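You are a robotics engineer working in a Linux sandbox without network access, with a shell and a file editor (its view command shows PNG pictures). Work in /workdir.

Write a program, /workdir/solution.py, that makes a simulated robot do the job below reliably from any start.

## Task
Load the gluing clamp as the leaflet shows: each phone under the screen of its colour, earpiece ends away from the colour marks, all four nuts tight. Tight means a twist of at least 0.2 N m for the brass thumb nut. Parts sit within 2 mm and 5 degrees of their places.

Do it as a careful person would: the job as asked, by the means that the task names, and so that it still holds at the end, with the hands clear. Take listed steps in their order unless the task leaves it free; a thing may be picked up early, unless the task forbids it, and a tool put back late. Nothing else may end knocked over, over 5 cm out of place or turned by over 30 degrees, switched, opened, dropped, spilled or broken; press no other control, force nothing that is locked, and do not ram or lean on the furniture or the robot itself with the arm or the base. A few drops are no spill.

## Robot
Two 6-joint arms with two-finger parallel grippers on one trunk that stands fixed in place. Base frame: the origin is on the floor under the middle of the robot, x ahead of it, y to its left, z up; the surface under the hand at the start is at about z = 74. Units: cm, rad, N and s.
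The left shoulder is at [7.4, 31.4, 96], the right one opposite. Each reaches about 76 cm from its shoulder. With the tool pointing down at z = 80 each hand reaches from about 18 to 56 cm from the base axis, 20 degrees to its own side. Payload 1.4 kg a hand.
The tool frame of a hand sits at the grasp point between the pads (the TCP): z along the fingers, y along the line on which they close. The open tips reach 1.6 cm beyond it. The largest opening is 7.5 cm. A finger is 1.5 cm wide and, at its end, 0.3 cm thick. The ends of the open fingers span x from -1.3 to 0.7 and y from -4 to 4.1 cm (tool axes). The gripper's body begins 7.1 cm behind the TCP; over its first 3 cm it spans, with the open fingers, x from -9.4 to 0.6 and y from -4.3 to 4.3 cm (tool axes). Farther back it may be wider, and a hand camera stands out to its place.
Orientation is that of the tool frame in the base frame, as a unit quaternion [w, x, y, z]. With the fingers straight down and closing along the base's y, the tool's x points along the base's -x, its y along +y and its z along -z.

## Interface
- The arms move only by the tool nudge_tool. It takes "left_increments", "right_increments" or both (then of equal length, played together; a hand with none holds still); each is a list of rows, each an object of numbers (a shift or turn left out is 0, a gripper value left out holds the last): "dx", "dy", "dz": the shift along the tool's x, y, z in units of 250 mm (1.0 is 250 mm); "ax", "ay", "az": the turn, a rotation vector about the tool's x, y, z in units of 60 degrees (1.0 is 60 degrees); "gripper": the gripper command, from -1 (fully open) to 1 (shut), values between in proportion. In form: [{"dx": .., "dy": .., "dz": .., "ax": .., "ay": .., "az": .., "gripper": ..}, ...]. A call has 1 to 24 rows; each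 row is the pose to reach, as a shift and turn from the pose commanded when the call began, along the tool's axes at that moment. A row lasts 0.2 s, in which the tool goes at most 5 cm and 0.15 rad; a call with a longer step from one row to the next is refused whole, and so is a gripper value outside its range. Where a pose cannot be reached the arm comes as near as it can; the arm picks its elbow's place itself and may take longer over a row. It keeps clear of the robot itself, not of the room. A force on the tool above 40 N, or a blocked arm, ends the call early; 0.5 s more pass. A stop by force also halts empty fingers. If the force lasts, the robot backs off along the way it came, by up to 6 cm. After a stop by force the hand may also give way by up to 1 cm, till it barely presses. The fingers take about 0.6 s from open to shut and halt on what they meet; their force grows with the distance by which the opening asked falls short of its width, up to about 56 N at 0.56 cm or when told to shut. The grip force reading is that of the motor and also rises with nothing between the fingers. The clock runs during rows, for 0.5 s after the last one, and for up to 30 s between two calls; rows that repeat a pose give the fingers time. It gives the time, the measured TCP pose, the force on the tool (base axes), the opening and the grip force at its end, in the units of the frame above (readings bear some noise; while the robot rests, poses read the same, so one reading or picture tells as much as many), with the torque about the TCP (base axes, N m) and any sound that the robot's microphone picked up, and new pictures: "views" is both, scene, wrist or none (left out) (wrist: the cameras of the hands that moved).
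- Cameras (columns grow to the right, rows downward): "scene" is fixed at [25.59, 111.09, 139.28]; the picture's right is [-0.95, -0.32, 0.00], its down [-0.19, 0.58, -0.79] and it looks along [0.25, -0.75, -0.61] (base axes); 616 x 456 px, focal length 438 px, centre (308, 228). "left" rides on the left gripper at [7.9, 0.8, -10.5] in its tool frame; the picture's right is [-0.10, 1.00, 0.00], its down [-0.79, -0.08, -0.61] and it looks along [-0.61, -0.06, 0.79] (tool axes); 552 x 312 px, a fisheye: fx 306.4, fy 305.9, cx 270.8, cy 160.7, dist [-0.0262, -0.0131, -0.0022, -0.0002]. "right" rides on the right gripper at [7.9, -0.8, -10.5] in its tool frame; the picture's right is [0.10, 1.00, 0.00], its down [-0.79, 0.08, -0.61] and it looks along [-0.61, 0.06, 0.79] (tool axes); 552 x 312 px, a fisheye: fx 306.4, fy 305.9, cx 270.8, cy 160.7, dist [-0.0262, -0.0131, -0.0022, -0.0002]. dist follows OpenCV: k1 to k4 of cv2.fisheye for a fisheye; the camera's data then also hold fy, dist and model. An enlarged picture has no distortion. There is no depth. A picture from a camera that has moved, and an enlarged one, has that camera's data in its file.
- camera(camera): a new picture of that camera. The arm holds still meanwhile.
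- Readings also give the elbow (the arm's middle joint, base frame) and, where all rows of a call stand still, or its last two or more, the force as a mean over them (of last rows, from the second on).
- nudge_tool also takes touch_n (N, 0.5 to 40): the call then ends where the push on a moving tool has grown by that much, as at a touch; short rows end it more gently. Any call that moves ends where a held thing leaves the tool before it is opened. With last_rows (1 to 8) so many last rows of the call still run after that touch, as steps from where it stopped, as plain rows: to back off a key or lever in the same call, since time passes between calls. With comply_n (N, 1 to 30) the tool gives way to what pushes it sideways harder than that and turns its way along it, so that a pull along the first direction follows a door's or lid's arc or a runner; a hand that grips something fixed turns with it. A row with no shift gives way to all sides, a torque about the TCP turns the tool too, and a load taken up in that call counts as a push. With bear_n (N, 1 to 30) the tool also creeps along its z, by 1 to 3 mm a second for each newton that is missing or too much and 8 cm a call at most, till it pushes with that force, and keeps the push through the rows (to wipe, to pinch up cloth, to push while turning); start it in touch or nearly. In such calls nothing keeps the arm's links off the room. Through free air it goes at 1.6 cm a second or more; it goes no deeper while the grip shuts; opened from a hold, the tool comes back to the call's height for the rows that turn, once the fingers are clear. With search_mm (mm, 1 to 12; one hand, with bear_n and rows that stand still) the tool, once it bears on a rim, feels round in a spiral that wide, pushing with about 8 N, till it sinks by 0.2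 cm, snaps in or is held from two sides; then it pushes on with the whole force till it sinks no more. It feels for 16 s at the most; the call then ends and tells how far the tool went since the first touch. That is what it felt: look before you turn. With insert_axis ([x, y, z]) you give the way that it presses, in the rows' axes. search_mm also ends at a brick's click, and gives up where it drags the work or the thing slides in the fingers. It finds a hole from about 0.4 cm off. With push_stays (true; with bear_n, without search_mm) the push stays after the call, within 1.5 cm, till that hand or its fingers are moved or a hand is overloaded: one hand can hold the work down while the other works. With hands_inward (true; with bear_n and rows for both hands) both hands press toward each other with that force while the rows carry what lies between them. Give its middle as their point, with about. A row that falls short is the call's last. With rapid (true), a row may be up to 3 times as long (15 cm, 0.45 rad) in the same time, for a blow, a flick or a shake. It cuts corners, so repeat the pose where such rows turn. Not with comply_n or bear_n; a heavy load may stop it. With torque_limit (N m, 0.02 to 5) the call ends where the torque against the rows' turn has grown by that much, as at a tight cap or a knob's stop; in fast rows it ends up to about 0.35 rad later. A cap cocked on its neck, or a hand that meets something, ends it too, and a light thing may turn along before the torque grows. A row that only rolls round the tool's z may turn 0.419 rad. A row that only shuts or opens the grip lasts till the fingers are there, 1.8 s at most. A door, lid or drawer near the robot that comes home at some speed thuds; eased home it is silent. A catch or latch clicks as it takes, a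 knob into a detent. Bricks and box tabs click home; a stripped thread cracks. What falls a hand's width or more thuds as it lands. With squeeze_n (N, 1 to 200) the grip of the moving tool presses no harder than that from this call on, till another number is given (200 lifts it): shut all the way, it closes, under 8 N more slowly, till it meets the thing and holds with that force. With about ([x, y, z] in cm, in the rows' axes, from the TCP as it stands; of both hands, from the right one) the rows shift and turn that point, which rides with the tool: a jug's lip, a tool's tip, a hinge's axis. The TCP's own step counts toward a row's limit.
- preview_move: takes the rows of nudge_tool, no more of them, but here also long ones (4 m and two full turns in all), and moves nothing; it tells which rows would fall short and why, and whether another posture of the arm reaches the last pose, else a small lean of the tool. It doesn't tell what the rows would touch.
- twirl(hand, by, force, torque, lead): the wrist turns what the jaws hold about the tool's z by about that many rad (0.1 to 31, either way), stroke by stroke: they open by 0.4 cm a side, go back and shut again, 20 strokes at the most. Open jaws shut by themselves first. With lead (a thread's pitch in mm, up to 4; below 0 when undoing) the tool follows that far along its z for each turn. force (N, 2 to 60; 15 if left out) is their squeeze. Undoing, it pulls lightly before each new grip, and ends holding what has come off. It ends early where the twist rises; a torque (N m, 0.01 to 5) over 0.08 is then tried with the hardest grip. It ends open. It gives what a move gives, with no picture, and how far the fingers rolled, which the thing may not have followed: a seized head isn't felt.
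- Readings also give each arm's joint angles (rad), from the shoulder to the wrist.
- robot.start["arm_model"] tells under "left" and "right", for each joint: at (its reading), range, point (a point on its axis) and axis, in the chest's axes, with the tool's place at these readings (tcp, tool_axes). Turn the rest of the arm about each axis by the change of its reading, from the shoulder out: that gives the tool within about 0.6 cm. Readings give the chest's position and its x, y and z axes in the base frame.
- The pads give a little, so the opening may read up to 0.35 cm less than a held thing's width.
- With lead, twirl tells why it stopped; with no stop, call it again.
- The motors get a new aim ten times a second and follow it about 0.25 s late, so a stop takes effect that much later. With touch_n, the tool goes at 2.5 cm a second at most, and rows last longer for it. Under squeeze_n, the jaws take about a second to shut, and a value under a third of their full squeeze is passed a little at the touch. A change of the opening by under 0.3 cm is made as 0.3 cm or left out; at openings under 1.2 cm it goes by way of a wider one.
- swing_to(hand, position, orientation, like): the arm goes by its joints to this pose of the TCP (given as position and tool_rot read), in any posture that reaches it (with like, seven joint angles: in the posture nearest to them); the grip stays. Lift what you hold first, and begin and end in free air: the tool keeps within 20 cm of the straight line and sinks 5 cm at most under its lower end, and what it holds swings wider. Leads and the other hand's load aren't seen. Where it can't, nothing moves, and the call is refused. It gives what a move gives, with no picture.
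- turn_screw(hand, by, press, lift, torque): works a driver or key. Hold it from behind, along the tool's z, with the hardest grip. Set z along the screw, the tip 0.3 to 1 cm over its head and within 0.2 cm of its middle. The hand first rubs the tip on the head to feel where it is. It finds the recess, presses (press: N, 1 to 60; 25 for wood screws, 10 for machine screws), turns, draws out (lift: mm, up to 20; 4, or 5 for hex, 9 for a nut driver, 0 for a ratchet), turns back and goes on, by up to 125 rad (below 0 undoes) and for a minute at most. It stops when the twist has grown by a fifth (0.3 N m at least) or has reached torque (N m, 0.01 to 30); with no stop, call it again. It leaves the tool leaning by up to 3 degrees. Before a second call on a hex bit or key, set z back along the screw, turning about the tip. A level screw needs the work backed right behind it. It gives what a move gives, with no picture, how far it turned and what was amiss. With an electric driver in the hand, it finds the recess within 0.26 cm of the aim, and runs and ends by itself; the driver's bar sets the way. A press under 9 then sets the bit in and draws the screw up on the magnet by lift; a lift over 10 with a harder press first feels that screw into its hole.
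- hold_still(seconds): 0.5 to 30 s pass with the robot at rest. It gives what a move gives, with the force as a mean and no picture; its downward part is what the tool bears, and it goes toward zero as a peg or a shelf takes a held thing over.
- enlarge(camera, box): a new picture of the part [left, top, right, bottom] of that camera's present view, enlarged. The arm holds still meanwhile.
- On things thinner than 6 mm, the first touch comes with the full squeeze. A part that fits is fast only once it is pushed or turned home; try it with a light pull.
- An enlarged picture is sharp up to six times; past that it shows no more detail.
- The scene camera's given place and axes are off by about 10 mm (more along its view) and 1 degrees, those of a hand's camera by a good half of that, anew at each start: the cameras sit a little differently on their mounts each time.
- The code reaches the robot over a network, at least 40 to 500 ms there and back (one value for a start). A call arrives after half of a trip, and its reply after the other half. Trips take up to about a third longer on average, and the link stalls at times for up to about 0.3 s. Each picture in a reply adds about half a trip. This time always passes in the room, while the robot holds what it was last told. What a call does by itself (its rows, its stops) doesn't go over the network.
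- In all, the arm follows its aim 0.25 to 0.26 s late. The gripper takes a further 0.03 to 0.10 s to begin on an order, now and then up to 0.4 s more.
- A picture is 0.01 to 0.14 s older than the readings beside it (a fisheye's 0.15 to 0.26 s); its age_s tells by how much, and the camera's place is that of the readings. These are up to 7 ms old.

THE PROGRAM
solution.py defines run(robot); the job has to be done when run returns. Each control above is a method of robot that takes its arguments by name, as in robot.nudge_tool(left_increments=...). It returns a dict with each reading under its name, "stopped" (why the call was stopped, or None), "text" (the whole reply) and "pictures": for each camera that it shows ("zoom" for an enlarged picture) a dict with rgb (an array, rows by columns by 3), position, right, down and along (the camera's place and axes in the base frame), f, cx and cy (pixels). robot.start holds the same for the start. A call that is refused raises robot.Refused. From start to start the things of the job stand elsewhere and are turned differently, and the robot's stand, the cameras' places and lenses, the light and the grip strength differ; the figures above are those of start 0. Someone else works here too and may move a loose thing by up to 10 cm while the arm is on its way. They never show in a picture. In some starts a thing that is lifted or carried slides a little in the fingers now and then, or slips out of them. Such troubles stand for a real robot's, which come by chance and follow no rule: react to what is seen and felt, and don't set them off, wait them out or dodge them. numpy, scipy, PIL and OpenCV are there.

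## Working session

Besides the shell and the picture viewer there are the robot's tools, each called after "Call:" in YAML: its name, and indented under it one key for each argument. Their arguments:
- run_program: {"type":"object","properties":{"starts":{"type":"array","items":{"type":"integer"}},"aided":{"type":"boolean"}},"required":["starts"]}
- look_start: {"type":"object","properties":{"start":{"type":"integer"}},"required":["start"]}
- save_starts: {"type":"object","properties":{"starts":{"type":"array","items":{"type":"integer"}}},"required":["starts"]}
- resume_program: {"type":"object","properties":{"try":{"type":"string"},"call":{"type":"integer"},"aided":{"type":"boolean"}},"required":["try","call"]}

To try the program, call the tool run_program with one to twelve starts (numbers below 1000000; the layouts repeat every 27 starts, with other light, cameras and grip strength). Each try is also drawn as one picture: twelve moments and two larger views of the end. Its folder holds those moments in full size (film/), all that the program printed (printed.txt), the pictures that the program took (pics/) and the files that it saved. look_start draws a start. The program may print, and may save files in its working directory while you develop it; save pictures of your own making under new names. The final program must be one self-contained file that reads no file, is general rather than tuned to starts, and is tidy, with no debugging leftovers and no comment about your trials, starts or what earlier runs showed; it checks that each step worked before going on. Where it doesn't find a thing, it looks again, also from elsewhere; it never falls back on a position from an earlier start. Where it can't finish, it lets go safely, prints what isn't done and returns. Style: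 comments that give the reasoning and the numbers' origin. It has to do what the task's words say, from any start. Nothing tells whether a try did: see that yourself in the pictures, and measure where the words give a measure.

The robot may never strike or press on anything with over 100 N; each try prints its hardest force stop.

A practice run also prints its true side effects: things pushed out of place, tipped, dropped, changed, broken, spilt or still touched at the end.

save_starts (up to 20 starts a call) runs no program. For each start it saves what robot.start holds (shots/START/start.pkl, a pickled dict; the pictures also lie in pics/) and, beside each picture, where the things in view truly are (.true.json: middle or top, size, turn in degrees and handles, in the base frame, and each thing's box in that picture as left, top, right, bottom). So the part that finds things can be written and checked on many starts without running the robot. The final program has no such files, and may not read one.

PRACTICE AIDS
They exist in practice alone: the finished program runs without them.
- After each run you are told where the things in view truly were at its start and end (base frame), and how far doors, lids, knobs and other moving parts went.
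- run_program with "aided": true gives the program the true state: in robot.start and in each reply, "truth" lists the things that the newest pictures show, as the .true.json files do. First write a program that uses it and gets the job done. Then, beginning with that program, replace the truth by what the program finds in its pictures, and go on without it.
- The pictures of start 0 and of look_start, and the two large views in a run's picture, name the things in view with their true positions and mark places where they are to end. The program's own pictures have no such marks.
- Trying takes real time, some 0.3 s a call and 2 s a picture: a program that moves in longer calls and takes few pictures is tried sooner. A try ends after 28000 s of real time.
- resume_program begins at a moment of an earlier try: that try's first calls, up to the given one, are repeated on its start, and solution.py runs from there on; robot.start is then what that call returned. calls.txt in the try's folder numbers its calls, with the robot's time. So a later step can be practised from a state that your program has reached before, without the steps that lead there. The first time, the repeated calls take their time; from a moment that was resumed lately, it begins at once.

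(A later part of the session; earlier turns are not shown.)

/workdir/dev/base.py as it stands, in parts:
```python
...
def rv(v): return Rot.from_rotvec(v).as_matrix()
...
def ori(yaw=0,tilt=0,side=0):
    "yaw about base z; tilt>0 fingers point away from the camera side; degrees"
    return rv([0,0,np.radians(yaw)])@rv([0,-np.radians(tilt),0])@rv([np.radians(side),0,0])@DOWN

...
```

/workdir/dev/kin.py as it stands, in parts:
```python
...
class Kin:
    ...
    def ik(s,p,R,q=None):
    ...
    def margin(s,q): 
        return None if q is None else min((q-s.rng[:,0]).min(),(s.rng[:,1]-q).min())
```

```bash
cd /workdir; cat dev/base.py dev/kin.py dev/arm3.py dev/cam.py
```

```text
import pickle, time, numpy as np
from scipy.spatial.transform import Rotation as Rot

def q2R(q): return Rot.from_quat([q[1],q[2],q[3],q[0]]).as_matrix()
def R2q(R):
    x,y,z,w=Rot.from_matrix(R).as_quat(); return [float(w),float(x),float(y),float(z)]
def rv(v): return Rot.from_rotvec(v).as_matrix()
def lg(R): return Rot.from_matrix(R).as_rotvec()
DOWN=np.diag([-1.,1,-1])
def ori(yaw=0,tilt=0,side=0):
    "yaw about base z; tilt>0 fingers point away from the camera side; degrees"
    return rv([0,0,np.radians(yaw)])@rv([0,-np.radians(tilt),0])@rv([np.radians(side),0,0])@DOWN

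class Log:
    def __init__(s,robot):
        s.r=robot; s.L=[]; s.start=robot.start; s.Refused=robot.Refused; s.npic=0
        s.L.append(('start',{},{k:v for k,v in robot.start.items() if k!='pictures'},{}))
    def __getattr__(s,n):
        f=getattr(s.r,n)
        def g(**k):
            t=time.time()
            r=f(**k)
            pics=r.get('pictures') or {}
            s.L.append((n,k,{a:b for a,b in r.items() if a!='pictures'},pics))
            s.L[-1][2]['real']=time.time()-t
            return r
        return g
    def save(s): pickle.dump(s.L,open('log.pkl','wb'))

class Arm:
    def __init__(s,robot,side):
        s.r=robot; s.side=side; s.last=robot.start; s.grip=-1
        s.p=np.array(robot.start[side+'_position']); s.R=q2R(robot.start[side+'_tool_rot'])
    def meas(s): return np.array(s.last[s.side+'_position']), q2R(s.last[s.side+'_tool_rot'])
    def swing(s,p,R):
        s.last=s.r.swing_to(hand=s.side,position=[float(v) for v in p],orientation=R2q(R)); s.p=np.array(p,float); s.R=R; return s.last
    def move(s,p=None,R=None,step=3.0,ang=0.12,hold=0,grip=None,**kw):
        p=s.p if p is None else np.array(p,float); R=s.R if R is None else R
        d=s.R.T@(p-s.p); w=lg(s.R.T@R)
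        n=max(1,int(np.ceil(max(np.linalg.norm(d)/step,np.linalg.norm(w)/ang))))
        if n+hold>24:
            s.move((s.p+p)/2,s.R@rv(w/2),step,ang,0,grip,**{k:v for k,v in kw.items() if k!='views'})
            return s.move(p,R,step,ang,hold,grip,**kw)
        rows=[]
        for i in list(range(1,n+1))+[n]*hold:
            a=d*i/n/25; b=w*i/n/(np.pi/3)
            row=dict(dx=float(a[0]),dy=float(a[1]),dz=float(a[2]),ax=float(b[0]),ay=float(b[1]),az=float(b[2]))
            if grip is not None: row['gripper']=float(grip)
            rows.append(row)
        s.last=s.r.nudge_tool(**{s.side+'_increments':rows},**kw); s.p=p; s.R=R
        return s.last
    def show(s,tag=''):
        p,R=s.meas(); r=s.last; k=s.side
        print(tag,'t',r['time_s'],'p',p,'err',np.round(p-s.p,2),'rot',np.round(np.degrees(lg(R@s.R.T)),1),'F',r[k+'_ft_force'],'M',r[k+'_moment'],'op',r[k+'_opening'],r[k+'_grip_force'],'stop',r['stopped'])

def run(robot):
    lr=Log(robot)
    try: experiment(lr)
    finally: lr.save()
def skew(a): return np.array([[0,-a[2],a[1]],[a[2],0,-a[0]],[-a[1],a[0],0]])
def rod(a,t):
    K=skew(a); return np.eye(3)+np.sin(t)*K+(1-np.cos(t))*K@K
class Kin:
    def __init__(s,start,side):
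        m=start['arm_model'][side]; s.use=[i for i,a in enumerate(m['axis']) if np.linalg.norm(a)>0.5]
        C=np.array(start['chest axes']).T; c=np.array(start['chest position'])
        s.at=np.array(m['at'])[s.use]; s.rng=np.array(m['range'])[s.use]
        s.pt=np.array(m['point'])[s.use]@C.T+c
        ax=np.array(m['axis'])[s.use]@C.T; s.ax=ax/np.linalg.norm(ax,axis=1)[:,None]
        s.tcp=C@np.array(m['tcp'])+c; s.R0=Rot.from_matrix(C@np.array(m['tool_axes']).T).as_matrix()
    def fk(s,q,jac=False):
        R=np.eye(3); t=np.zeros(3); A=[];P=[]
        for a,p,d in zip(s.ax,s.pt,q-s.at):
            A.append(R@a); P.append(R@p+t)
            Q=rod(a,d); t=t+R@(p-Q@p); R=R@Q
        p=R@s.tcp+t
        if not jac: return p,R@s.R0
        A=np.array(A);P=np.array(P)
        return p,R@s.R0,np.vstack([np.cross(A,p-P).T,A.T]),P
    def ik(s,p,R,q=None):
        if q is None:
            az=np.arctan2(p[1]-s.pt[0,1],p[0]-s.pt[0,0]); q=np.array([az*s.ax[0,2],0.8,1.3,1.0,1.57,0.])
            p0,R0=s.fk(q); q[5]=np.clip(lg(R@R0.T)@(R0[:,2])*(s.ax[5]@s.R0[:,2]),-2,2)
        q=q.copy()
        for it in range(60):
            p0,R0,J,_=s.fk(q,True); e=np.r_[p-p0,lg(R@R0.T)*20]; J=J*np.r_[1,1,1,20,20,20][:,None]
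            if np.abs(e).max()<2e-3: return q
            d=J.T@np.linalg.solve(J@J.T+0.05*np.eye(6),e); q+=d*min(1,0.3/np.abs(d).max())
            q[2]=max(q[2],0.27)
        return None
    def margin(s,q): 
        return None if q is None else min((q-s.rng[:,0]).min(),(s.rng[:,1]-q).min())
class Arm3:
    def __init__(s,robot,side):
        s.r=robot; s.side=side; s.K=Kin(robot.start,side); s.take(robot.start); s.cmd=None
        s.w=np.radians([.33,1.4,1.1,.8,.6,.7]); s.b=np.zeros(6); s.trace=[]
    def take(s,r):
        s.last=r; q=np.array(r[s.side+'_joint angles'])[s.K.use]
        s.p=np.array(r[s.side+'_position']); s.R=q2R(r[s.side+'_tool_rot'])
        q2=s.K.ik(s.p,s.R,q); s.q=q if q2 is None else q2
    def swing(s,q):
        p,R=s.K.fk(q); s.take(s.r.swing_to(hand=s.side,position=[float(v) for v in p],orientation=R2q(R))); s.cmd=q.copy()
    def play(s,qs,grip=None,**kw):
        if s.cmd is None: s.swing(s.q)
        rows=[]; a=s.cmd
        for b in qs:
            b=np.clip(b,s.K.rng[:,0]+.01,s.K.rng[:,1]-.01)
            (p0,R0),(p1,R1)=s.K.fk(a),s.K.fk(b); n=int(max(np.linalg.norm(p1-p0)/4.3,np.linalg.norm(lg(R0.T@R1))/.135))+1
            rows+=[a+(b-a)*(i+1)/n for i in range(n)]; a=b
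        while rows:
            part,rows=rows[:24],rows[24:]; p0,R0=s.K.fk(s.cmd); out=[]
            for q in part:
                p,R=s.K.fk(q); d=np.r_[R0.T@(p-p0)/25,lg(R0.T@R)/(np.pi/3)]
                row=dict(zip(('dx','dy','dz','ax','ay','az'),map(float,d)))
                if grip is not None: row['gripper']=float(grip)
                out.append(row)
            k=dict(kw)
            if rows: k.pop('views',None)
            r=s.r.nudge_tool(**{s.side+'_increments':out},**k); s.take(r); s.cmd=part[-1]
            short=[r[key] for key in r if 'reach' in key]
            if short or r['stopped']:
                print('!!',short,r['stopped']); s.cmd=None; return False
        return True
    def go(s,p,R,step=3.5,hold=2,**kw):
        q1=s.K.ik(np.array(p,float),R)
        if q1 is None or s.K.margin(q1)<.02: print('unreachable',p); return False
        q0=s.q; P=[s.K.fk(q0+(q1-q0)*t) for t in np.linspace(0,1,9)]
        n=int(8*max(max(np.linalg.norm(a[0]-b[0])/step,np.linalg.norm(lg(a[1].T@b[1]))/0.12) for a,b in zip(P,P[1:])))+1
        lead=np.clip((q1-q0)/.002,-1,1)*s.w+s.b
        return s.play([q0+(q1-q0)*t+lead for t in np.arange(1,n+1)/n]+[q1+lead]*hold,**kw)
    def zoom(s,box): return s.r.enlarge(camera=s.side,box=[int(v) for v in box])
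import cv2
class Pic:
    def __init__(s,d):
        s.rgb=np.asarray(d['rgb']); s.h,s.w=s.rgb.shape[:2]
        s.f=np.array([d['f'],d.get('fy') or d['f']],float); s.c=np.array([d['cx'],d['cy']],float)
        s.k=np.array(d['dist'],float) if d.get('model')=='fisheye' else None
        s.R=Rot.from_matrix(np.array([d['right'],d['down'],d['along']],float).T).as_matrix(); s.p=np.array(d['position'],float)
    def proj(s,X):
        z=X[...,2]
        if s.k is None: return X[...,:2]/np.maximum(z,1e-3)[...,None]*s.f+s.c
        r=np.maximum(np.hypot(X[...,0],X[...,1]),1e-9); t=np.arctan2(r,z); t2=t*t; k=s.k
        return X[...,:2]*(t*(1+t2*(k[0]+t2*(k[1]+t2*(k[2]+t2*k[3]))))/r)[...,None]*s.f+s.c
    def ray(s,uv):
        d=(np.asarray(uv,float)-s.c)/s.f
        if s.k is None:
            X=np.concatenate([d,np.ones(d.shape[:-1]+(1,))],-1); return X/np.linalg.norm(X,axis=-1,keepdims=True)
        r=np.maximum(np.linalg.norm(d,axis=-1),1e-9); t=r.copy(); k=s.k
        for _ in range(12):
            t2=t*t; t=r/(1+t2*(k[0]+t2*(k[1]+t2*(k[2]+t2*k[3]))))
        return np.concatenate([d*(np.sin(t)/r)[...,None],np.cos(t)[...,None]],-1)
```

```bash
cd /workdir; cat dev/fit.py dev/geo_bed.py; cat tools/tab.py
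```

```text
from scipy.spatial import ConvexHull
def pose(p=(0,0,0),R=np.eye(3)):
    T=np.eye(4); T[:3,:3]=R; T[:3,3]=p; return T
def inv(T): return pose(-T[:3,:3].T@T[:3,3],T[:3,:3].T)
def app(T,P): return np.asarray(P,float)@T[:3,:3].T+T[:3,3]
def unit(v): return v/np.maximum(np.linalg.norm(v,axis=-1,keepdims=True),1e-12)
class Solid:
    def __init__(s,V,kind=None):
        s.V=np.array(V,float); s.kind=kind; H=ConvexHull(s.V); E=[]
        for f,(tri,nb) in enumerate(zip(H.simplices,H.neighbors)):
            for k in range(3):
                if nb[k]>f and H.equations[f,:3]@H.equations[nb[k],:3]<1-1e-6: E.append((tri[(k+1)%3],tri[(k+2)%3],f,nb[k]))
        s.E=np.array(E); s.eq=H.equations; s.planes=np.unique(np.round(H.equations,6),axis=0)
    def outline(s,eye):
        front=s.eq[:,:3]@eye+s.eq[:,3]>0; E=s.E[front[s.E[:,2]]!=front[s.E[:,3]]]
        return E[:,0],E[:,1],s.eq[E[:,2],:3]+s.eq[E[:,3],:3]
    def hides(s,eye,P,margin,far=1.0):
        a=s.planes[:,:3]@eye+s.planes[:,3]-margin; b=(P-eye)@s.planes[:,:3].T
        t=-a/np.where(np.abs(b)<1e-9,1e-9,b)
        return np.maximum(np.where(b<0,t,0).max(1),0)<np.minimum(np.where(b>=0,t,far).min(1),far)
class Shape:
    def __init__(s): s.solids=[]; s.V=[]; s.lines=[]; s.base=[]
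    def solid(s,V,kind):
        s.base.append(len(s.V)); s.V+=[np.array(v,float) for v in V]; s.solids.append(Solid(V,kind))
    def line(s,a,b,out,kind):
        s.lines.append((len(s.V),len(s.V)+1,np.array(out,float),kind)); s.V+=[np.array(a,float),np.array(b,float)]
    def rect(s,u0,u1,v0,v1,w,kind,trim=0.05):
        K=kind if isinstance(kind,(list,tuple)) else [kind]*4
        for k,(a,b,o) in zip(K,[((u0,v0+trim),(u0,v1-trim),(-1,0)),((u1,v0+trim),(u1,v1-trim),(1,0)),((u0+trim,v0),(u1-trim,v0),(0,-1)),((u0+trim,v1),(u1-trim,v1),(0,1))]):
            if k: s.line((*a,w),(*b,w),(*o,0),k)
    def samples(s,eye,step):
        V=np.array(s.V); A=[];B=[];O=[];K=[];own=[]
        for i,(so,b) in enumerate(zip(s.solids,s.base)):
            if so.kind:
                a,c,o=so.outline(eye); A+=list(a+b);B+=list(c+b);O+=list(o);K+=[so.kind]*len(a);own+=[i]*len(a)
        for a,b,o,k in s.lines: A.append(a);B.append(b);O.append(o);K.append(k);own.append(-1)
        A,B,O,K,own=map(np.array,(A,B,O,K,own))
        ln=np.linalg.norm(V[B]-V[A],axis=1); n=np.floor(ln/step+0.6).astype(int)
        e=np.repeat(np.arange(len(A)),n); t=(np.arange(len(e))-np.repeat(np.cumsum(n)-n,n)+.5)/n[e]
        P=V[A[e]]+t[:,None]*(V[B[e]]-V[A[e]]); keep=np.ones(len(P),bool)
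        for i,so in enumerate(s.solids):
            keep&=~so.hides(eye,P,0.04,9. if so.kind else 0.97)|(own[e]==i)
        e=e[keep]
        return P[keep],unit(V[B[e]]-V[A[e]]),O[e],K[e],np.c_[A[e],B[e]]
def lum(c): return c@np.array([.3,.5,.2])
FEAT={'dark':lambda c:-lum(c),'light':lum,
 'blue':lambda c:c[...,2]-c[...,0],'gold':lambda c:c[...,0]-c[...,2],
 'steel':lambda c:2*(c[...,2]-c[...,1])+0.5*np.minimum(c[...,1]-c[...,0],0),
 'orange':lambda c:np.minimum(c[...,0]-c[...,1],3*(c[...,1]-c[...,2])),
 'red':lambda c:c[...,0]-c[...,1],'green':lambda c:c[...,1]-c[...,0],
 'brass':lambda c:1.5*(np.minimum(c[...,0],c[...,1])-c[...,2])}
def search(pic,T,shape,reach,step,hide=(),floor=4.0):
    "T: shape in camera frame; reach in rad"
    eye=inv(T)[:3,3]; P,D,O,K,ids=shape.samples(eye,step)
    X=app(T,P); keep=X[:,2]>1
    for so,Ts,m in hide:
        Ti=inv(Ts); keep&=~so.hides(Ti[:3,3],app(Ti,X),m)
    d=D@T[:3,:3].T; m=unit(np.cross(X,d)); m*=np.sign((m*(O@T[:3,:3].T)).sum(1))[:,None]
    r=np.linalg.norm(X,axis=1)[:,None]; uv=pic.proj(X); tg=unit(pic.proj(X+1e-3*d)-uv); n=np.c_[-tg[:,1],tg[:,0]]
    g=((pic.proj(X+1e-4*r*m)-uv)*n).sum(1)/1e-4; n*=np.sign(g)[:,None]; g=np.abs(g)
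    keep&=(uv[:,0]>3)&(uv[:,0]<pic.w-4)&(uv[:,1]>3)&(uv[:,1]<pic.h-4)
    P,D,K,ids,uv,tg,n,g=[a[keep] for a in (P,D,K,ids,uv,tg,n,g)]
    if len(P)<3: return None
    px=float(np.clip(reach*np.median(g),2,45)); h=int(px)+3; s=np.arange(-h,h+1.)
    if not hasattr(pic,'img'): pic.img=cv2.GaussianBlur(pic.rgb.astype(np.float32),(0,0),0.7)
    prof=0
    for o in (-1.2,0,1.2):
        Q=(uv[:,None]+o*tg[:,None]+s[None,:,None]*n[:,None]-PIX).astype(np.float32)
        prof=prof+cv2.remap(pic.img,Q[...,0],Q[...,1],cv2.INTER_CUBIC,borderMode=cv2.BORDER_REPLICATE)/3
    mag=np.linalg.norm(prof[:,2:]-prof[:,:-2],axis=2); sc=mag.copy()
    for k in set(K):
        if k!='any':
            F=FEAT[k](prof[K==k]); sc[K==k]=F[:,:-2]-F[:,2:]
    peak=(mag[:,1:-1]>=mag[:,:-2])&(mag[:,1:-1]>mag[:,2:]); s2=s[2:-2]
    val=np.where(peak&(sc[:,1:-1]>floor)&(sc[:,1:-1]>0.2*mag[:,1:-1]),np.sqrt(np.maximum(sc[:,1:-1],0))*np.exp(-0.5*(s2/px)**2),0)
    j=val.argmax(1); i=np.arange(len(j)); ok=val[i,j]>0
    a,b,c=mag[i,j],mag[i,j+1],mag[i,j+2]; off=s2[j]+np.clip(0.5*(a-c)/np.minimum(a-2*b+c,-1e-6),-.5,.5)
    q=uv+off[:,None]*n
    return dict(P=P,D=D,K=K,ids=ids,ok=ok,uv=uv,q=q,ray=pic.ray(q),g=g,off=off,w=np.minimum(sc[i,j+1]/15,1).clip(0))
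PIX=0.5
def fit(pics,T,shape,reaches=(.03,.015,.007,.004),sig=(2,2,2,.1,.1,.1),step=0.25,hide=()):
    T0=T.copy(); W0=np.diag(1/np.array(sig)**2.)
    for reach in reaches:
        M=[m for m in (search(p,T,shape,reach,step,hide) for p in pics) if m]
        if not M: return None
        c={k:np.concatenate([m[k] for m in M]) for k in M[0]}; ok=c['ok']
        P,D,ray,g,w0=[c[k][ok] for k in ('P','D','ray','g','w')]
        for it in range(6):
            X=app(T,P); m=unit(np.cross(ray,D@T[:3,:3].T)); s=g/np.linalg.norm(X,axis=1)
            e=(m*X).sum(1)*s; J=np.c_[m,np.cross(X-T[:3,3],m)]*s[:,None]
            cut=np.maximum(g*reach*0.6*0.7**it,0.6); w=w0/(1+(e/cut)**2)**2/(cut**2*4)
            e0=np.r_[T[:3,3]-T0[:3,3],lg(T[:3,:3]@T0[:3,:3].T)]
            H=J.T@(J*w[:,None]); d=-np.linalg.solve(H+W0,J.T@(w*e)+W0@e0)
            T=pose(T[:3,3]+d[:3],rv(d[3:])@T[:3,:3])
    good=np.abs(e)<1.2
    return dict(T=T,H=H,n=len(ok),good=good.sum(),rms=np.sqrt(np.mean(e[good]**2)) if good.any() else 9,M=M)
def draw(pic,m,scale=2):
    im=cv2.resize(pic.rgb,None,fx=scale,fy=scale,interpolation=cv2.INTER_CUBIC)
    if m:
      for uv,ok,off in zip(m['uv'],m['ok'],m['off']):
        cv2.circle(im,tuple(int(v) for v in ((uv-PIX+.5)*scale-.5)*16),14,(0,255,0) if ok and abs(off)<1.2 else (255,0,255),-1,cv2.LINE_AA,4)
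    return im
for f in ('base','kin','cam','fit'): exec(open(f'dev/{f}.py').read())
from scipy.optimize import least_squares
import scipy.sparse as sp
np.set_printoptions(suppress=True,precision=3,linewidth=200)
PH={'white':(11.6,5.6),'gold':(12.4,5.9),'blue':(13.2,6.2)}
par=dict(vw=8.2,vg=0.,vb=-8.2,uw=0.,ug=0.,ub=0.,gu=.08,gv=.08,w=.45,h=.35,cw=.15,ch=.15,l1=1.3,l2=1.3,l20=0.,mu0=-8.1,mu1=-7.5,ml=1.4,su=3.5,sv=13.2,sr=.33,sh=5.2,pu=8.25,pv=14.5,st=.2,sc=.15)
def bed(p,hull=True):
    S=Shape()
    if not hull:
        S.solid=lambda V,k:S.V.extend([np.array(v,float) for v in V])
    for c in PH:
        a=PH[c][0]/2+p['gu']; b=PH[c][1]/2+p['gv']; v0=p['v'+c[0]]; u0=p['u'+c[0]]
        sec=[(0,0),(p['w'],0),(p['w'],p['h']),(p['cw'],p['h']),(0,p['h']-p['ch'])]
        for su in (-1,1):
            for sv in (-1,1):
                S.solid([(u0+su*(a+d),v0+sv*(b+l),z) for d,z in sec for l in (-p['l1'],p['w'])],'dark')
                S.solid([(u0+su*(a+l),v0+sv*(b+d),z) for d,z in sec for l in (-p['l2'],p['l20'])],'dark')
        S.rect(p['mu0'],p['mu1'],v0-p['ml'],v0+p['ml'],0.005,{'white':'light','gold':'gold','blue':'blue'}[c])
    an=np.arange(24)*np.pi/12
    for su in (-1,1):
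        for sv in (-1,1):
            S.solid([(su*p['su']+r*np.cos(t),sv*p['sv']+r*np.sin(t),z) for r,z in ((p['sr'],0),(p['sr'],p['sh']-p['sc']),(p['st'],p['sh'])) for t in an],'any')
    S.rect(-p['pu'],p['pu'],-p['pv'],p['pv'],0,'steel',0.8)
    return S
def views(run,side='left',maxi=999):
    L=pickle.load(open(f'runs/{run}/log.pkl','rb')); out=[]
    for i,(n,k,r,pics) in enumerate(L[:maxi]):
        if side in pics: out.append([(run,i,r),[Pic(pics[side])]])
        elif 'zoom' in pics and k['camera']==side and out: out[-1][1].append(Pic(pics['zoom']))
    return out
FING=[Solid([(x,s*y,z) for x,y,z in [(.7,3.7,1.7),(-1,3.7,1.7),(.7,4.2,1.7),(-1,4.2,1.7),(.9,3.6,-7),(.9,4.6,-7),(-8,3.6,-7),(-8,5.5,-7)]]) for s in (-1,1)]
def hides(r,pic,side='left'):
    Tt=inv(pose(pic.p,pic.R))@pose(r[side+'_position'],q2R(r[side+'_tool_rot']))
    return [(f,Tt,.5) for f in FING]
def coarse(pic,T0,S,H):
    best=None; eye=inv(T0)[:3,3]
    C=np.array([so.V.mean(0) for so in S.solids[:24]])
    L=np.log(cv2.GaussianBlur(lum(pic.rgb.astype(np.float32)).astype(np.float32),(0,0),1.5)+5); Dk=np.minimum(cv2.medianBlur(np.uint8(L*40),31)/40-L,0.7).astype(np.float32)
    g=np.stack(np.meshgrid(np.arange(-2.5,2.5,.12),np.arange(-2.5,2.5,.12)),-1).reshape(-1,2); g=np.c_[g,0*g[:,0]]
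    for yaw in np.arange(-9,9,1.):
        Q=(C@rv([0,0,np.radians(yaw)]).T)[None]+g[:,None]; uv=pic.proj(app(T0,Q)).astype(np.float32)
        sc=cv2.remap(Dk,uv[...,0],uv[...,1],cv2.INTER_LINEAR).sum(1); i=sc.argmax()
        if best is None or sc[i]>best[0]: best=(sc[i],T0@pose(g[i],rv([0,0,np.radians(yaw)])))
    return best[1]
if __name__=='__main__':
    Tb=pose((51.7,30,75.6)); S=bed(par)
    VV=[v for v in views('004_start0') if v[0][1] in (2,8,11,14,20,25)]+[v for v in views('005_start0') if v[0][1] in (3,4,9,23)]+views('006_start0')[:1]
    Ts=[]
    for (run,i,r),pics in VV:
        H=hides(r,pics[0]); T=coarse(pics[0],inv(pose(pics[0].p,pics[0].R))@Tb,S,H)
        f=fit(pics[:1],T,S,hide=H); print(run,i,f['n'],f['good'],f['rms']); Ts.append(f['T'])
    for rnd in range(4):
        S=bed(par); obs=[]
        for k,((run,i,r),pics) in enumerate(VV):
            z=[p for p in pics[1:] if p.f[0]>300] or pics
            f=fit(z,Ts[k],S,hide=hides(r,pics[0]),reaches=(.01,.005) if rnd<2 else (.003,),step=.15); Ts[k]=f['T']
            c={a:np.concatenate([m[a][m['ok']] for m in f['M']]) for a in f['M'][0]}; obs.append(c)
            if rnd==3 and k==0: cv2.imwrite('tmp/a.png',np.hstack([draw(p,m,2) for p,m in list(zip(z,f['M']))[:2]])[...,::-1])
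        names=[n for n in par if n not in('pv',)]
        def res(x):
            p=dict(par); p.update(zip(names,x)); V=np.array(bed(p,False).V); out=[]
            for k,c in enumerate(obs):
                d=x[len(names)+6*k:][:6]; T=pose(Ts[k][:3,3]+d[:3],rv(d[3:])@Ts[k][:3,:3]); X=app(T,V)
                out.append((unit(np.cross(X[c['ids'][:,0]],X[c['ids'][:,1]]))*c['ray']).sum(1)*c['g']*np.sqrt(c['w']))
            return np.concatenate(out+[(x[:len(names)]-[par[n] for n in names])*2])
        o=least_squares(res,np.r_[[par[n] for n in names],np.zeros(6*len(obs))],loss='cauchy',f_scale=0.7,max_nfev=15)
        par.update(zip(names,o.x)); print({k:round(float(v),3) for k,v in par.items()},np.median(np.abs(o.fun)),len(o.fun))
        for k in range(len(obs)):
            d=o.x[len(names)+6*k:][:6]; Ts[k]=pose(Ts[k][:3,3]+d[:3],rv(d[3:])@Ts[k][:3,:3])
    pickle.dump(par,open('tmp/bedpar.pkl','wb'))
    for k,((run,i,r),pics) in enumerate(VV):
        Tc=Tb@inv(Ts[k]); print(run,i,np.array(r['left_joint angles']),'dp',Tc[:3,3]-pics[0].p,'rot',np.degrees(lg(Tc[:3,:3]@pics[0].R.T)))
import json, pickle, glob, numpy as np
for s in range(14):
    st=pickle.load(open(f'shots/{s}/start.pkl','rb'))
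    T={}
    for c in ['scene','left','right']:
        for t in json.load(open(f'shots/{s}/pics/000_{c}.true.json'))['things']:
            T[(t['name'],tuple(t['centre']))]=t
    p=st['pictures']['scene']
    print('== start',s,'L',st['left_position'],'R',st['right_position'],'cam',p['position'],p['f'],p['rgb'].shape, 'chest', st['chest position'])
    out={}
    for k in sorted(T):
        t=T[k]
        n=t['name'].replace('replacement ','').replace('open ','')
        out.setdefault(n,[]).append('(%.1f,%.1f,%.1f y%d t%d)'%(*t['centre'],t['yaw'],t['tilt']))
    print('; '.join(n+' '+''.join(v) for n,v in out.items()))
```

```bash
cd /workdir; python3 tools/tab.py | cut -c1-900; cat dev/e5.py | head -80
```

```text
== start 0 L [21.33, 50.89, 98.57] R [26.92, -2.29, 96.27] cam [ 25.59 111.09 139.28] 437.5 (456, 616, 3) chest [0.01, -0.01, 96.01]
black platen (53.3,9.0,74.8 y-90 t0)(54.3,-18.8,74.6 y160 t2)(59.9,-4.4,74.8 y83 t0); blue screen (37.1,0.0,75.4 y-90 t0); brass thumb nut (28.2,40.0,75.1 y-109 t0); gluing clamp bed (51.7,30.0,77.6 y-90 t0); gold screen (37.1,-9.0,75.4 y-90 t0); blue phone (35.8,73.0,74.8 y-110 t0); gold phone (37.1,51.0,74.8 y-90 t0); white phone (35.2,60.7,74.8 y94 t0); orange foam pad (49.4,59.3,74.8 y-102 t0)(53.3,51.0,74.8 y-90 t0)(53.3,69.0,74.8 y-90 t0); red clamp bar (34.9,30.0,74.9 y-90 t0)(39.5,30.0,74.9 y-90 t0); white screen (37.1,9.0,75.4 y-90 t0)
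== start 1 L [30.33, 14.54, 99.05] R [31.17, -11.05, 96.21] cam [ -4.52  73.65 159.47] 558.7 (456, 616, 3) chest [-0.01, -0.01, 95.99]
black platen (46.1,-17.8,74.8 y104 t0)(48.3,-6.0,74.8 y-90 t0)(49.2,-30.6,74.8 y-120 t4); blue screen (32.1,-15.0,75.4 y-90 t0); brass thumb nut (22.2,21.6,74.7 y-7 t0); gluing clamp bed (46.7,15.0,77.6 y-90 t0); gold screen (32.1,-24.0,75.4 y-90 t0); blue phone (31.4,57.3,74.8 y46 t0); gold phone (32.1,36.0,74.8 y-90 t0); white phone (32.1,45.0,74.8 y-90 t0); orange foam pad (47.9,39.7,74.8 y-67 t0)(48.3,60.5,74.8 y34 t3)(53.1,49.2,74.8 y-81 t0); red clamp bar (29.9,15.0,74.9 y-90 t0)(34.5,15.0,74.9 y-90 t0); white screen (32.1,-6.0,75.4 y-90 t0)
== start 2 L [24.99, 47.32, 95.86] R [32.0, -9.01, 96.19] cam [ 34.17 -78.68 109.37] 571.9 (456, 616, 3) chest [0.01, -0.0, 96.0]
black platen (54.9,-27.2,74.7 y11 t3)(58.3,-10.0,74.8 y-90 t0)(58.3,-1.0,74.8 y-90 t0); blue screen (42.1,-10.0,75.4 y-90 t0); brass thumb nut (35.2,33.0,75.1 y-120 t0); gluing clamp bed (56.7,20.0,77.6 y-90 t0); gold screen (42.1,-19.0,75.4 y-90 t0); blue phone (42.1,59.0,74.8 y-90 t0); gold phone (42.1,41.0,74.8 y-90 t0); white phone (42.1,50.0,74.8 y-90 t0); orange foam pad (55.1,64.1,74.8 y28 t0)(58.3,41.0,74.8 y-90 t0)(58.3,50.0,74.8 y-90 t0); red clamp bar (39.9,20.0,74.9 y-90 t0)(44.5,20.0,74.9 y-90 t0); white screen (42.1,-1.0,75.4 y-90 t0)
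== start 3 L [23.93, 48.72, 101.77] R [27.97, -43.53, 98.38] cam [  0.87 -35.84 173.28] 472.9 (456, 616, 3) chest [0.0, 0.02, 96.0]
black platen (47.5,-11.8,74.8 y-158 t0)(53.4,-26.1,74.7 y179 t3)(60.0,-12.2,74.8 y-156 t0); blue screen (37.1,-10.0,75.4 y-90 t0); brass thumb nut (27.0,28.5,75.0 y84 t47); gluing clamp bed (51.7,20.0,77.6 y-90 t0); gold screen (37.1,-19.0,75.4 y-90 t0); blue phone (31.1,65.5,74.8 y-50 t3); gold phone (37.1,41.0,74.8 y-90 t0); white phone (37.1,50.0,74.8 y-90 t0); orange foam pad (53.3,41.0,74.8 y-90 t0)(53.3,50.0,74.8 y-90 t0)(53.3,61.9,74.8 y111 t0); red clamp bar (34.9,20.0,74.9 y-90 t0)(39.5,20.0,74.9 y-90 t0); white screen (37.1,-1.0,75.4 y-90 t0)
== start 4 L [24.67, 48.33, 95.89] R [32.03, -9.33, 96.19] cam [-79.05 -98.13 227.3 ] 626.4 (456, 616, 3) chest [-0.02, -0.01, 95.99]
black platen (51.9,-20.8,74.8 y16 t0)(58.3,-1.0,74.8 y-90 t0)(65.0,-11.1,74.8 y-85 t0); blue screen (42.1,-10.0,75.4 y-90 t0); brass thumb nut (32.0,31.8,74.7 y42 t0); gluing clamp bed (56.7,20.0,77.6 y-90 t0); gold screen (42.1,-19.0,75.4 y-90 t0); blue phone (37.0,64.2,74.8 y158 t0); gold phone (42.1,41.0,74.8 y-90 t0); white phone (36.6,48.3,74.8 y90 t0); orange foam pad (58.3,41.0,74.8 y-90 t0)(58.3,50.0,74.8 y-90 t0)(58.3,59.0,74.8 y-90 t0); red clamp bar (39.9,20.0,74.9 y-90 t0)(44.5,20.0,74.9 y-90 t0); white screen (42.1,-1.0,75.4 y-90 t0)
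== start 5 L [26.71, 45.41, 95.91] R [30.28, -13.89, 96.16] cam [-44.48 -96.33 198.09] 626.4 (456, 616, 3) chest [0.01, -0.01, 95.99]
black platen (48.2,-31.6,74.7 y-135 t3)(48.3,-6.0,74.8 y-90 t0)(53.4,-19.2,74.8 y84 t0); blue screen (32.1,-15.0,75.4 y-90 t0); brass thumb nut (22.5,35.0,75.0 y142 t24); gluing clamp bed (46.7,15.0,77.6 y-90 t0); gold screen (32.1,-24.0,75.4 y-90 t0); blue phone (26.3,56.9,74.8 y45 t0); gold phone (32.1,36.0,74.8 y-90 t0); white phone (32.1,45.0,74.8 y-90 t0); orange foam pad (48.3,36.0,74.8 y-90 t0)(48.3,45.0,74.8 y-90 t0)(48.5,59.5,74.8 y45 t0); red clamp bar (29.9,15.0,74.9 y-90 t0)(34.5,15.0,74.9 y-90 t0); white screen (32.1,-6.0,75.4 y-90 t0)
== start 6 L [34.76, 19.17, 96.27] R [34.71, -18.71, 96.16] cam [ 21.02  89.52 147.64] 428.7 (456, 616, 3) chest [-0.0, 0.01, 96.0]
black platen (58.3,-6.0,74.8 y-90 t0)(62.3,-29.4,74.8 y-4 t0)(64.8,-14.4,74.8 y98 t0); blue screen (42.1,-15.0,75.4 y-90 t0); brass thumb nut (32.1,38.5,74.9 y172 t15); gluing clamp bed (56.7,15.0,77.6 y-90 t0); gold screen (42.1,-24.0,75.4 y-90 t0); blue phone (44.0,59.7,74.8 y108 t0); gold phone (42.1,36.0,74.8 y-90 t0); white phone (42.1,45.0,74.8 y-90 t0); orange foam pad (57.5,58.8,74.8 y-164 t0)(58.3,36.0,74.8 y-90 t0)(58.3,45.0,74.8 y-90 t0); red clamp bar (39.9,15.0,74.9 y-90 t0)(44.5,15.0,74.9 y-90 t0); white screen (42.1,-6.0,75.4 y-90 t0)
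== start 7 L [25.21, 47.68, 95.9] R [31.8, -9.98, 96.18] cam [ -7.19  85.3  195.56] 565.6 (456, 616, 3) chest [-0.0, 0.0, 96.02]
black platen (48.1,-12.0,74.8 y149 t0)(53.3,-1.0,74.8 y-90 t0)(57.2,-25.7,74.7 y99 t5); blue screen (37.1,-10.0,75.4 y-90 t0); brass thumb nut (30.0,33.6,75.1 y-163 t0); gluing clamp bed (51.7,20.0,77.6 y-90 t0); gold screen (37.1,-19.0,75.4 y-90 t0); blue phone (36.8,64.0,74.8 y135 t0); gold phone (37.1,41.0,74.8 y-90 t0); white phone (37.1,50.0,74.8 y-90 t0); orange foam pad (53.3,41.0,74.8 y-90 t0)(53.3,50.0,74.8 y-90 t0)(55.4,61.7,74.8 y54 t0); red clamp bar (34.9,20.0,74.9 y-90 t0)(39.5,20.0,74.9 y-90 t0); white screen (37.1,-1.0,75.4 y-90 t0)
== start 8 L [34.63, 26.15, 96.13] R [29.38, -41.02, 96.0] cam [-13.88 119.99 165.75] 626.4 (456, 616, 3) chest [0.0, -0.0, 96.0]
black platen (52.7,-18.8,74.8 y144 t0)(58.3,-5.0,74.8 y-90 t0)(58.3,4.0,74.8 y-90 t0); blue screen (42.1,-5.0,75.4 y-90 t0); brass thumb nut (34.3,39.1,75.1 y167 t0); gluing clamp bed (56.7,25.0,77.6 y-90 t0); gold screen (42.1,-14.0,75.4 y-90 t0); blue phone (44.0,69.3,74.8 y162 t0); gold phone (44.1,46.7,74.8 y-99 t0); white phone (42.1,55.0,74.8 y-90 t0); orange foam pad (58.3,46.0,74.8 y-90 t0)(58.3,55.0,74.8 y-90 t0)(58.3,64.0,74.8 y-90 t0); red clamp bar (39.9,25.0,74.9 y-90 t0)(44.5,25.0,74.9 y-90 t0); white screen (42.1,4.0,75.4 y-90 t0)
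== start 9 L [35.77, 33.2, 96.1] R [26.81, -2.24, 96.27] cam [ 29.07 113.26 141.19] 484.2 (456, 616, 3) chest [0.01, 0.01, 96.01]
black platen (53.3,0.0,74.8 y-90 t0)(53.3,9.0,74.8 y-90 t0)(53.6,-12.6,74.8 y-177 t0); blue screen (37.1,0.0,75.4 y-90 t0); brass thumb nut (28.1,12.6,75.1 y18 t0); gluing clamp bed (51.7,30.0,77.6 y-90 t0); gold screen (37.1,-9.0,75.4 y-90 t0); blue phone (37.1,69.0,74.8 y-90 t0); gold phone (37.1,51.0,74.8 y-90 t0); white phone (37.1,60.0,74.8 y-90 t0); orange foam pad (53.3,51.0,74.8 y-90 t0)(53.3,60.0,74.8 y-90 t0)(58.7,72.4,74.8 y40 t0); red clamp bar (34.9,30.0,74.9 y-90 t0)(39.5,30.0,74.9 y-90 t0); white screen (37.1,9.0,75.4 y-90 t0)
== start 10 L [23.73, 48.97, 95.95] R [26.7, -4.72, 96.16] cam [ -3.13  93.96 194.13] 578.8 (456, 616, 3) chest [-0.01, 0.01, 96.01]
black platen (53.3,-5.0,74.8 y-90 t0)(53.3,4.0,74.8 y-90 t0)(54.6,-17.1,74.8 y81 t0); blue screen (37.1,-5.0,75.4 y-90 t0); brass thumb nut (29.4,66.0,75.1 y-133 t0); gluing clamp bed (51.7,25.0,77.6 y-90 t0); gold screen (37.1,-14.0,75.4 y-90 t0); blue phone (46.9,69.6,74.8 y179 t0); gold phone (37.1,46.0,74.8 y-90 t0); white phone (30.9,54.5,74.8 y-92 t0); orange foam pad (53.3,46.0,74.8 y-90 t0)(53.3,55.0,74.8 y-90 t0)(57.9,65.0,74.8 y173 t0); red clamp bar (34.9,25.0,74.9 y-90 t0)(39.5,25.0,74.9 y-90 t0); white screen (37.1,4.0,75.4 y-90 t0)
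== start 11 L [30.64, 24.97, 98.17] R [26.9, -3.86, 96.21] cam [-13.05  97.41 188.94] 560.7 (456, 616, 3) chest [-0.0, -0.01, 96.0]
black platen (53.3,9.0,74.8 y-90 t0)(53.8,-18.4,74.6 y82 t3)(58.0,0.3,74.8 y-103 t0); blue screen (37.1,0.0,75.4 y-90 t0); brass thumb nut (27.1,41.0,74.7 y155 t0); gluing clamp bed (51.7,30.0,77.6 y-90 t0); gold screen (37.1,-9.0,75.4 y-90 t0); blue phone (31.5,72.4,74.8 y76 t0); gold phone (34.8,53.0,74.8 y93 t0); white phone (39.3,61.6,74.8 y101 t0); orange foam pad (47.2,72.8,74.8 y-32 t0)(53.3,51.0,74.8 y-90 t0)(53.3,60.0,74.8 y-90 t0); red clamp bar (34.9,30.0,74.9 y-90 t0)(39.5,30.0,74.9 y-90 t0); white screen (37.1,9.0,75.4 y-90 t0)
== start 12 L [26.56, 45.6, 97.95] R [29.0, -16.33, 101.25] cam [ 47.63  87.72 161.12] 398.4 (456, 616, 3) chest [-0.0, -0.01, 96.0]
black platen (54.4,-31.9,74.7 y-75 t4)(63.3,-6.0,74.8 y-90 t0)(66.1,-14.4,74.8 y94 t0); blue screen (47.1,-15.0,75.4 y-90 t0); brass thumb nut (38.2,28.2,75.1 y-99 t0); gluing clamp bed (61.7,15.0,77.6 y-90 t0); gold screen (47.1,-24.0,75.4 y-90 t0); blue phone (47.1,58.2,74.8 y4 t0); gold phone (47.1,36.0,74.8 y-90 t0); white phone (47.1,45.0,74.8 y-90 t0); orange foam pad (63.3,36.0,74.8 y-90 t0)(63.3,45.0,74.8 y-90 t0)(65.8,59.9,74.8 y-131 t0); red clamp bar (44.9,15.0,74.9 y-90 t0)(49.5,15.0,74.9 y-90 t0); white screen (47.1,-6.0,75.4 y-90 t0)
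== start 13 L [28.41, 56.6, 96.23] R [26.47, -8.09, 101.88] cam [  6.55 109.61 187.06] 575.2 (456, 616, 3) chest [-0.01, 0.0, 96.0]
black platen (58.3,-22.0,74.7 y40 t3)(58.3,-5.0,74.8 y-90 t0)(58.3,4.0,74.8 y-90 t0); blue screen (42.1,-5.0,75.4 y-90 t0); brass thumb nut (35.6,33.7,75.1 y-25 t0); gluing clamp bed (56.7,25.0,77.6 y-90 t0); gold screen (42.1,-14.0,75.4 y-90 t0); blue phone (42.3,68.0,74.8 y55 t0); gold phone (42.1,46.0,74.8 y-90 t0); white phone (36.1,54.0,74.8 y-100 t0); orange foam pad (58.3,46.0,74.8 y-90 t0)(58.3,55.0,74.8 y-90 t0)(59.3,67.2,74.8 y37 t0); red clamp bar (39.9,25.0,74.9 y-90 t0)(44.5,25.0,74.9 y-90 t0); white screen (42.1,4.0,75.4 y-90 t0)
def experiment(robot):
    L=Arm3(robot,'left'); Rr=Arm3(robot,'right')
    Rr.swing(Rr.K.ik(np.array([25,-40,95.]),ori()))
    def look(A,p,R,boxes=()):
        if A.go(p,R,views='wrist'):
            for b in boxes: A.zoom(b)
    bx=[(170,0,380,190)]
    for y in (41,50,59):
        look(L,(43.5,y,86.5),ori(0,5),bx)
        look(L,(42,y+1,84),ori(80,0),[(130,0,420,190)])
    look(L,(42,45,90),ori(0,0))
    look(L,(57,41,86),ori(0,20),bx)
    look(L,(35.2,33,84),ori(0,0),[(220,0,330,110)])
    look(L,(33,33,78.5),ori(0,25),[(230,100,320,190)])
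    look(L,(42,33,86),ori(0,0),[(200,0,330,130)])
    look(L,(46,8,86),ori(0,0),[(200,0,330,130)])
    look(L,(53,20,88),ori(0,15))
    for g in (-1,-.5,0,.5,1):
        L.play([L.cmd]*4,grip=g,views='wrist'); L.zoom((150,90,400,312)); L.zoom((185,90,365,200))
    L.play([L.cmd]*2,grip=-1)
    look(L,(35,40,92),ori(0,0))
    for y in (-19,-10,-1):
        look(Rr,(43.5,y,87),ori(0,5),bx)
    look(Rr,(52,-24,87),ori(0,10),bx)
    look(Rr,(55,-10,87),ori(0,25),bx)
    look(Rr,(36,-14,92),ori(90,10))
    look(L,(38,18,86),ori(0,0))
    look(Rr,(36,-4,88),ori(90,35),[(170,60,380,270)])
    Rr.go((30,-25,92),ori(0,0))
    # dead band trials
    rng=np.random.default_rng(0); rec=[]
    for p,R in [((48,20,83),ori(0,5)),((38,40,83),ori(0,20))]:
        L.go(p,R); q=L.K.ik(np.array(p,float),R)
        for i in range(22):
            q0=L.q; t=q+np.radians(rng.uniform(-1,1,6))*(0.6 if i%2 else 1.5)
            lead=np.sign(t-q0)*L.w
            L.play([t+lead]*(1+i%3)); a=L.q
            L.play([L.cmd if i%2 else t]*1)
            rec.append((q0,t,t+lead,a,L.q,i))
    pickle.dump(rec,open('rec.pkl','wb'))
```

View /workdir/start0/pics/000_scene.png

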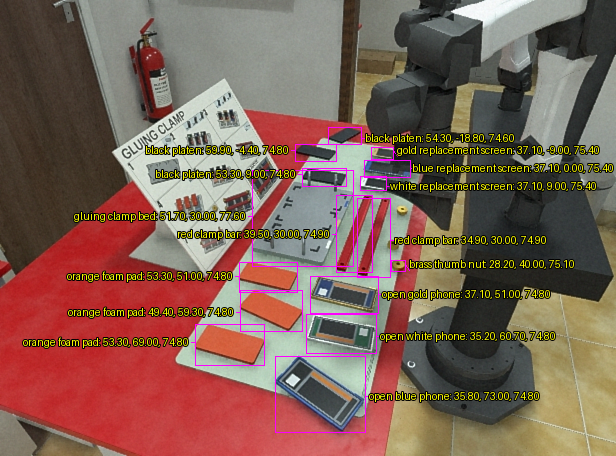

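```bash
cd /workdir; cat > tools/lp.py <<'EOF'
"usage: lp.py run out cols scale idx...  : montage of logged pictures"
import sys,pickle,numpy as np,cv2
run,out,cols,sc=sys.argv[1],sys.argv[2],int(sys.argv[3]),float(sys.argv[4])
L=pickle.load(open(f'runs/{run}/log.pkl','rb')); ims=[]
for i in sys.argv[5:]:
    for k,p in L[int(i)][3].items():
        im=p['rgb'] if 'rgb' in p else cv2.imdecode(p['png'],1)
        im=cv2.resize(np.asarray(im),None,fx=sc,fy=sc,interpolation=cv2.INTER_AREA if sc<1 else cv2.INTER_CUBIC).copy()
        cv2.putText(im,f'{i} {k}',(4,14),0,.5,(255,255,0),1); ims.append(im)
rows=[]
for r in range(0,len(ims),cols):
    R=ims[r:r+cols]; h=max(i.shape[0] for i in R)
    rows.append(np.hstack([np.pad(i,((0,h-i.shape[0]),(0,0),(0,0))) for i in R]))
w=max(r.shape[1] for r in rows)
cv2.imwrite(out,np.vstack([np.pad(r,((0,0),(0,w-r.shape[1]),(0,0))) for r in rows])[...,::-1])
EOF
python3 tools/lp.py 007_start2 tmp/a.png 3 1 4 6 8 12 45 49
```

```text
(no output)
```

View /workdir/tmp/a.png

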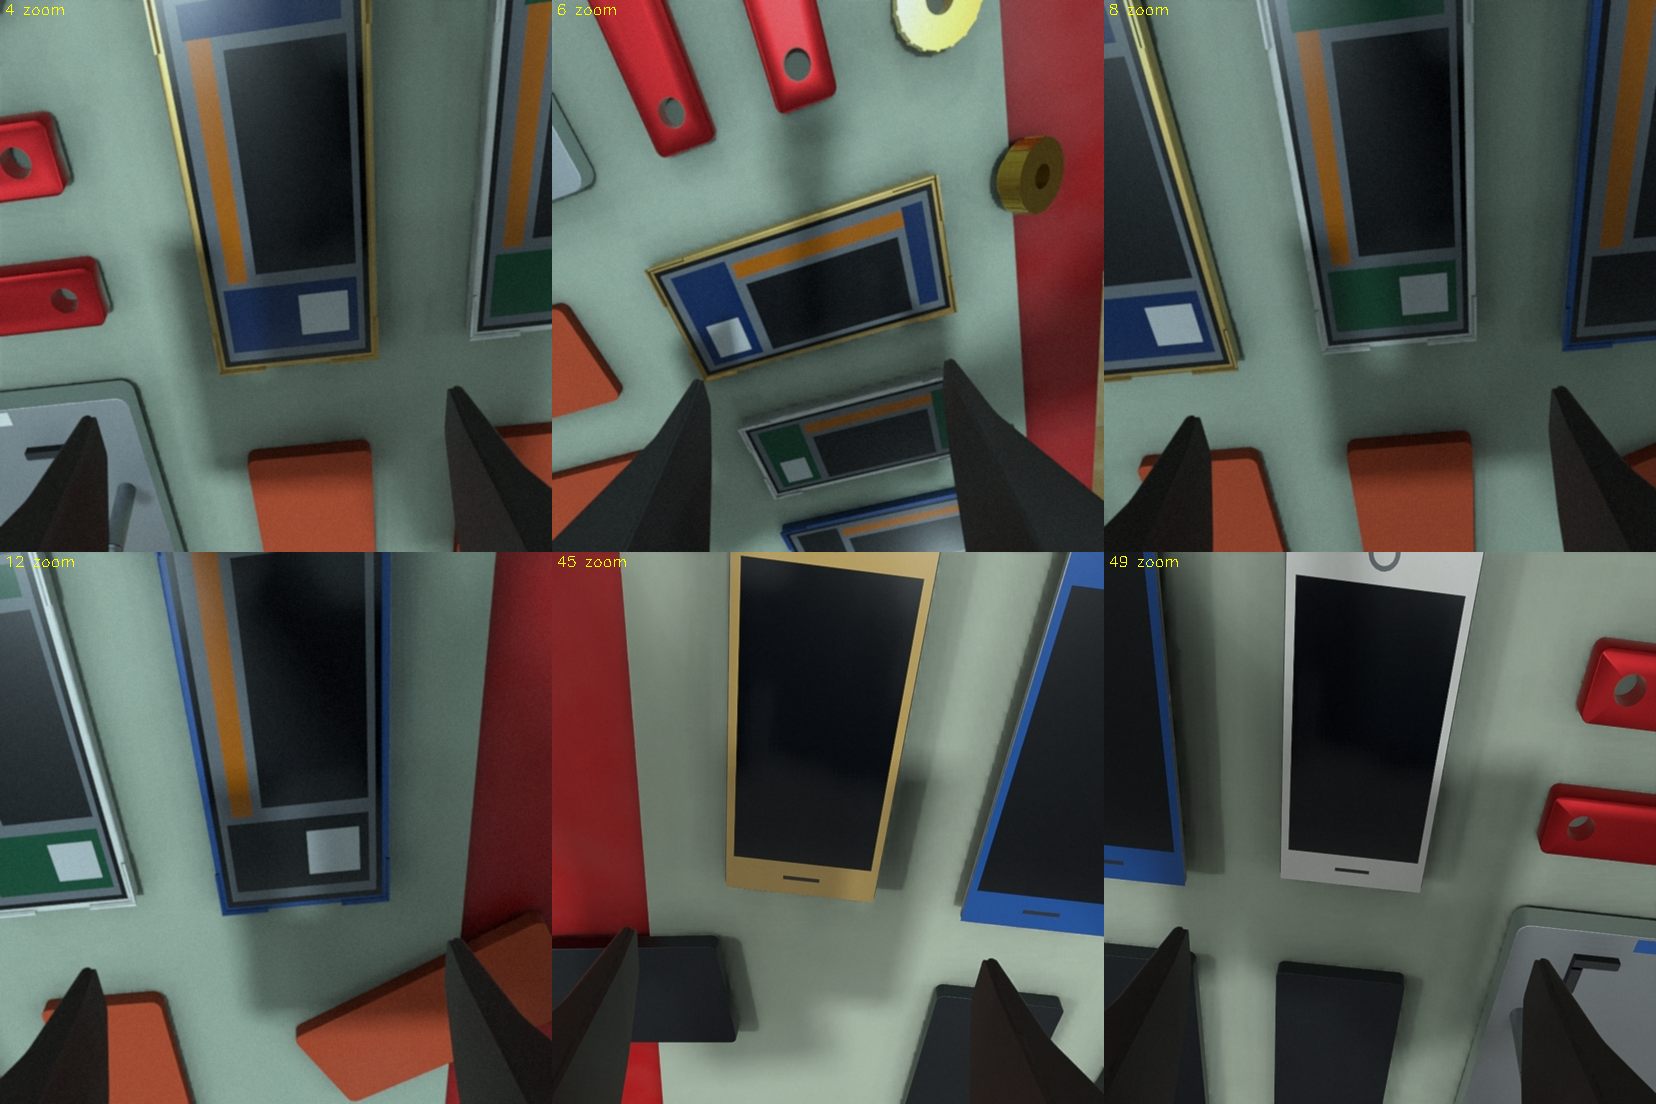

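```bash
cd /workdir; cat > tmp/r1.py <<'EOF'
for f in ('base','kin'): exec(open(f'dev/{f}.py').read())
np.set_printoptions(suppress=True,precision=2,linewidth=200)
st=pickle.load(open('shots/0/start.pkl','rb')); K=Kin(st,'left'); KR=Kin(st,'right')
print(K.pt,K.ax,K.rng,K.at,K.tcp,K.R0,sep='\n')
def ok(K,p,R):
    q=K.ik(np.array(p,float),R)
    return q is not None and K.margin(q)>.04 and q[2]>0.4
for bx,by in [(46.7,15),(51.7,20),(51.7,30),(56.7,15),(56.7,20),(56.7,25),(61.7,15),(61.7,25)]:
  for du in (-3.6,3.6):
    out=[]
    for off in (0,4,8):
      best=None
      for yaw in (90,-90):
        for tilt in (0,15,30,-15,-30):
          for side in (0,3,6,9,12,15,20,25,30):
            R=rv([0,-np.radians(side),0])@ori(yaw,tilt)
            tip=np.array([bx+du,by+off,81.5])
            if ok(K,tip-1.6*R[:,2],R):
                if best is None or side<best[0]: best=(side,yaw,tilt)
                break
      out.append(best)
    print(bx,by,du,out)
EOF
time python3 tmp/r1.py
```

```text
[[  6.01  29.99  91.92]
 [  7.39  31.43  96.01]
 [  8.68  32.78 122.34]
 [ 26.11  51.02 122.52]
 [ 28.77  53.81 115.07]
 [ 25.98  50.95 111.59]]
[[ 0.    0.   -1.  ]
 [-0.72  0.69  0.  ]
 [-0.72  0.69  0.  ]
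 [-0.72  0.69  0.  ]
 [ 0.69  0.72 -0.01]
 [ 0.02  0.    1.  ]]
[[-2.58  3.02]
 [-1.54  2.06]
 [ 0.03  3.05]
 [-1.54  1.54]
 [ 0.03  3.11]
 [-2.06  2.06]]
[-0.81  0.07  1.73  1.35  1.58 -0.79]
[21.34 50.88 98.58]
[[-1.   -0.01 -0.02]
 [-0.01  1.   -0.  ]
 [ 0.02 -0.   -1.  ]]
46.7 15 -3.6 [(0, 90, 0), (0, 90, 0), (0, 90, 0)]
46.7 15 3.6 [(0, 90, 0), (0, 90, 0), (0, 90, 0)]
51.7 20 -3.6 [(0, 90, 0), (0, 90, 0), (0, 90, 0)]
51.7 20 3.6 [(0, 90, 0), (0, 90, 0), (0, 90, 0)]
51.7 30 -3.6 [(0, 90, 0), (0, 90, 0), (0, 90, 0)]
51.7 30 3.6 [(0, 90, 0), (0, 90, 0), (0, 90, 0)]
56.7 15 -3.6 [(0, 90, 0), (0, 90, 0), (0, 90, 0)]
56.7 15 3.6 [(6, 90, -15), (6, 90, 0), (6, 90, 0)]
56.7 20 -3.6 [(0, 90, 0), (0, 90, 0), (0, 90, 0)]
56.7 20 3.6 [(6, 90, 0), (6, 90, 0), (6, 90, 0)]
56.7 25 -3.6 [(0, 90, 0), (0, 90, 0), (0, 90, 0)]
56.7 25 3.6 [(6, 90, 0), (6, 90, 0), (6, 90, 0)]
61.7 15 -3.6 [(0, 90, -15), (0, 90, -15), (0, 90, 0)]
61.7 15 3.6 [(20, 90, 0), (20, 90, 0), (20, 90, 0)]
61.7 25 -3.6 [(0, 90, 0), (0, 90, 0), (0, 90, 15)]
61.7 25 3.6 [(20, 90, 0), (20, 90, 0), (20, 90, 0)]
real	0m8.372s
user	0m8.491s
sys	0m0.028s
```

```bash
cd /workdir; python3 tools/lp.py 007_start2 tmp/a.png 3 1 10 14 17 19 21 23 25 51 57
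```

```text
(no output)
```

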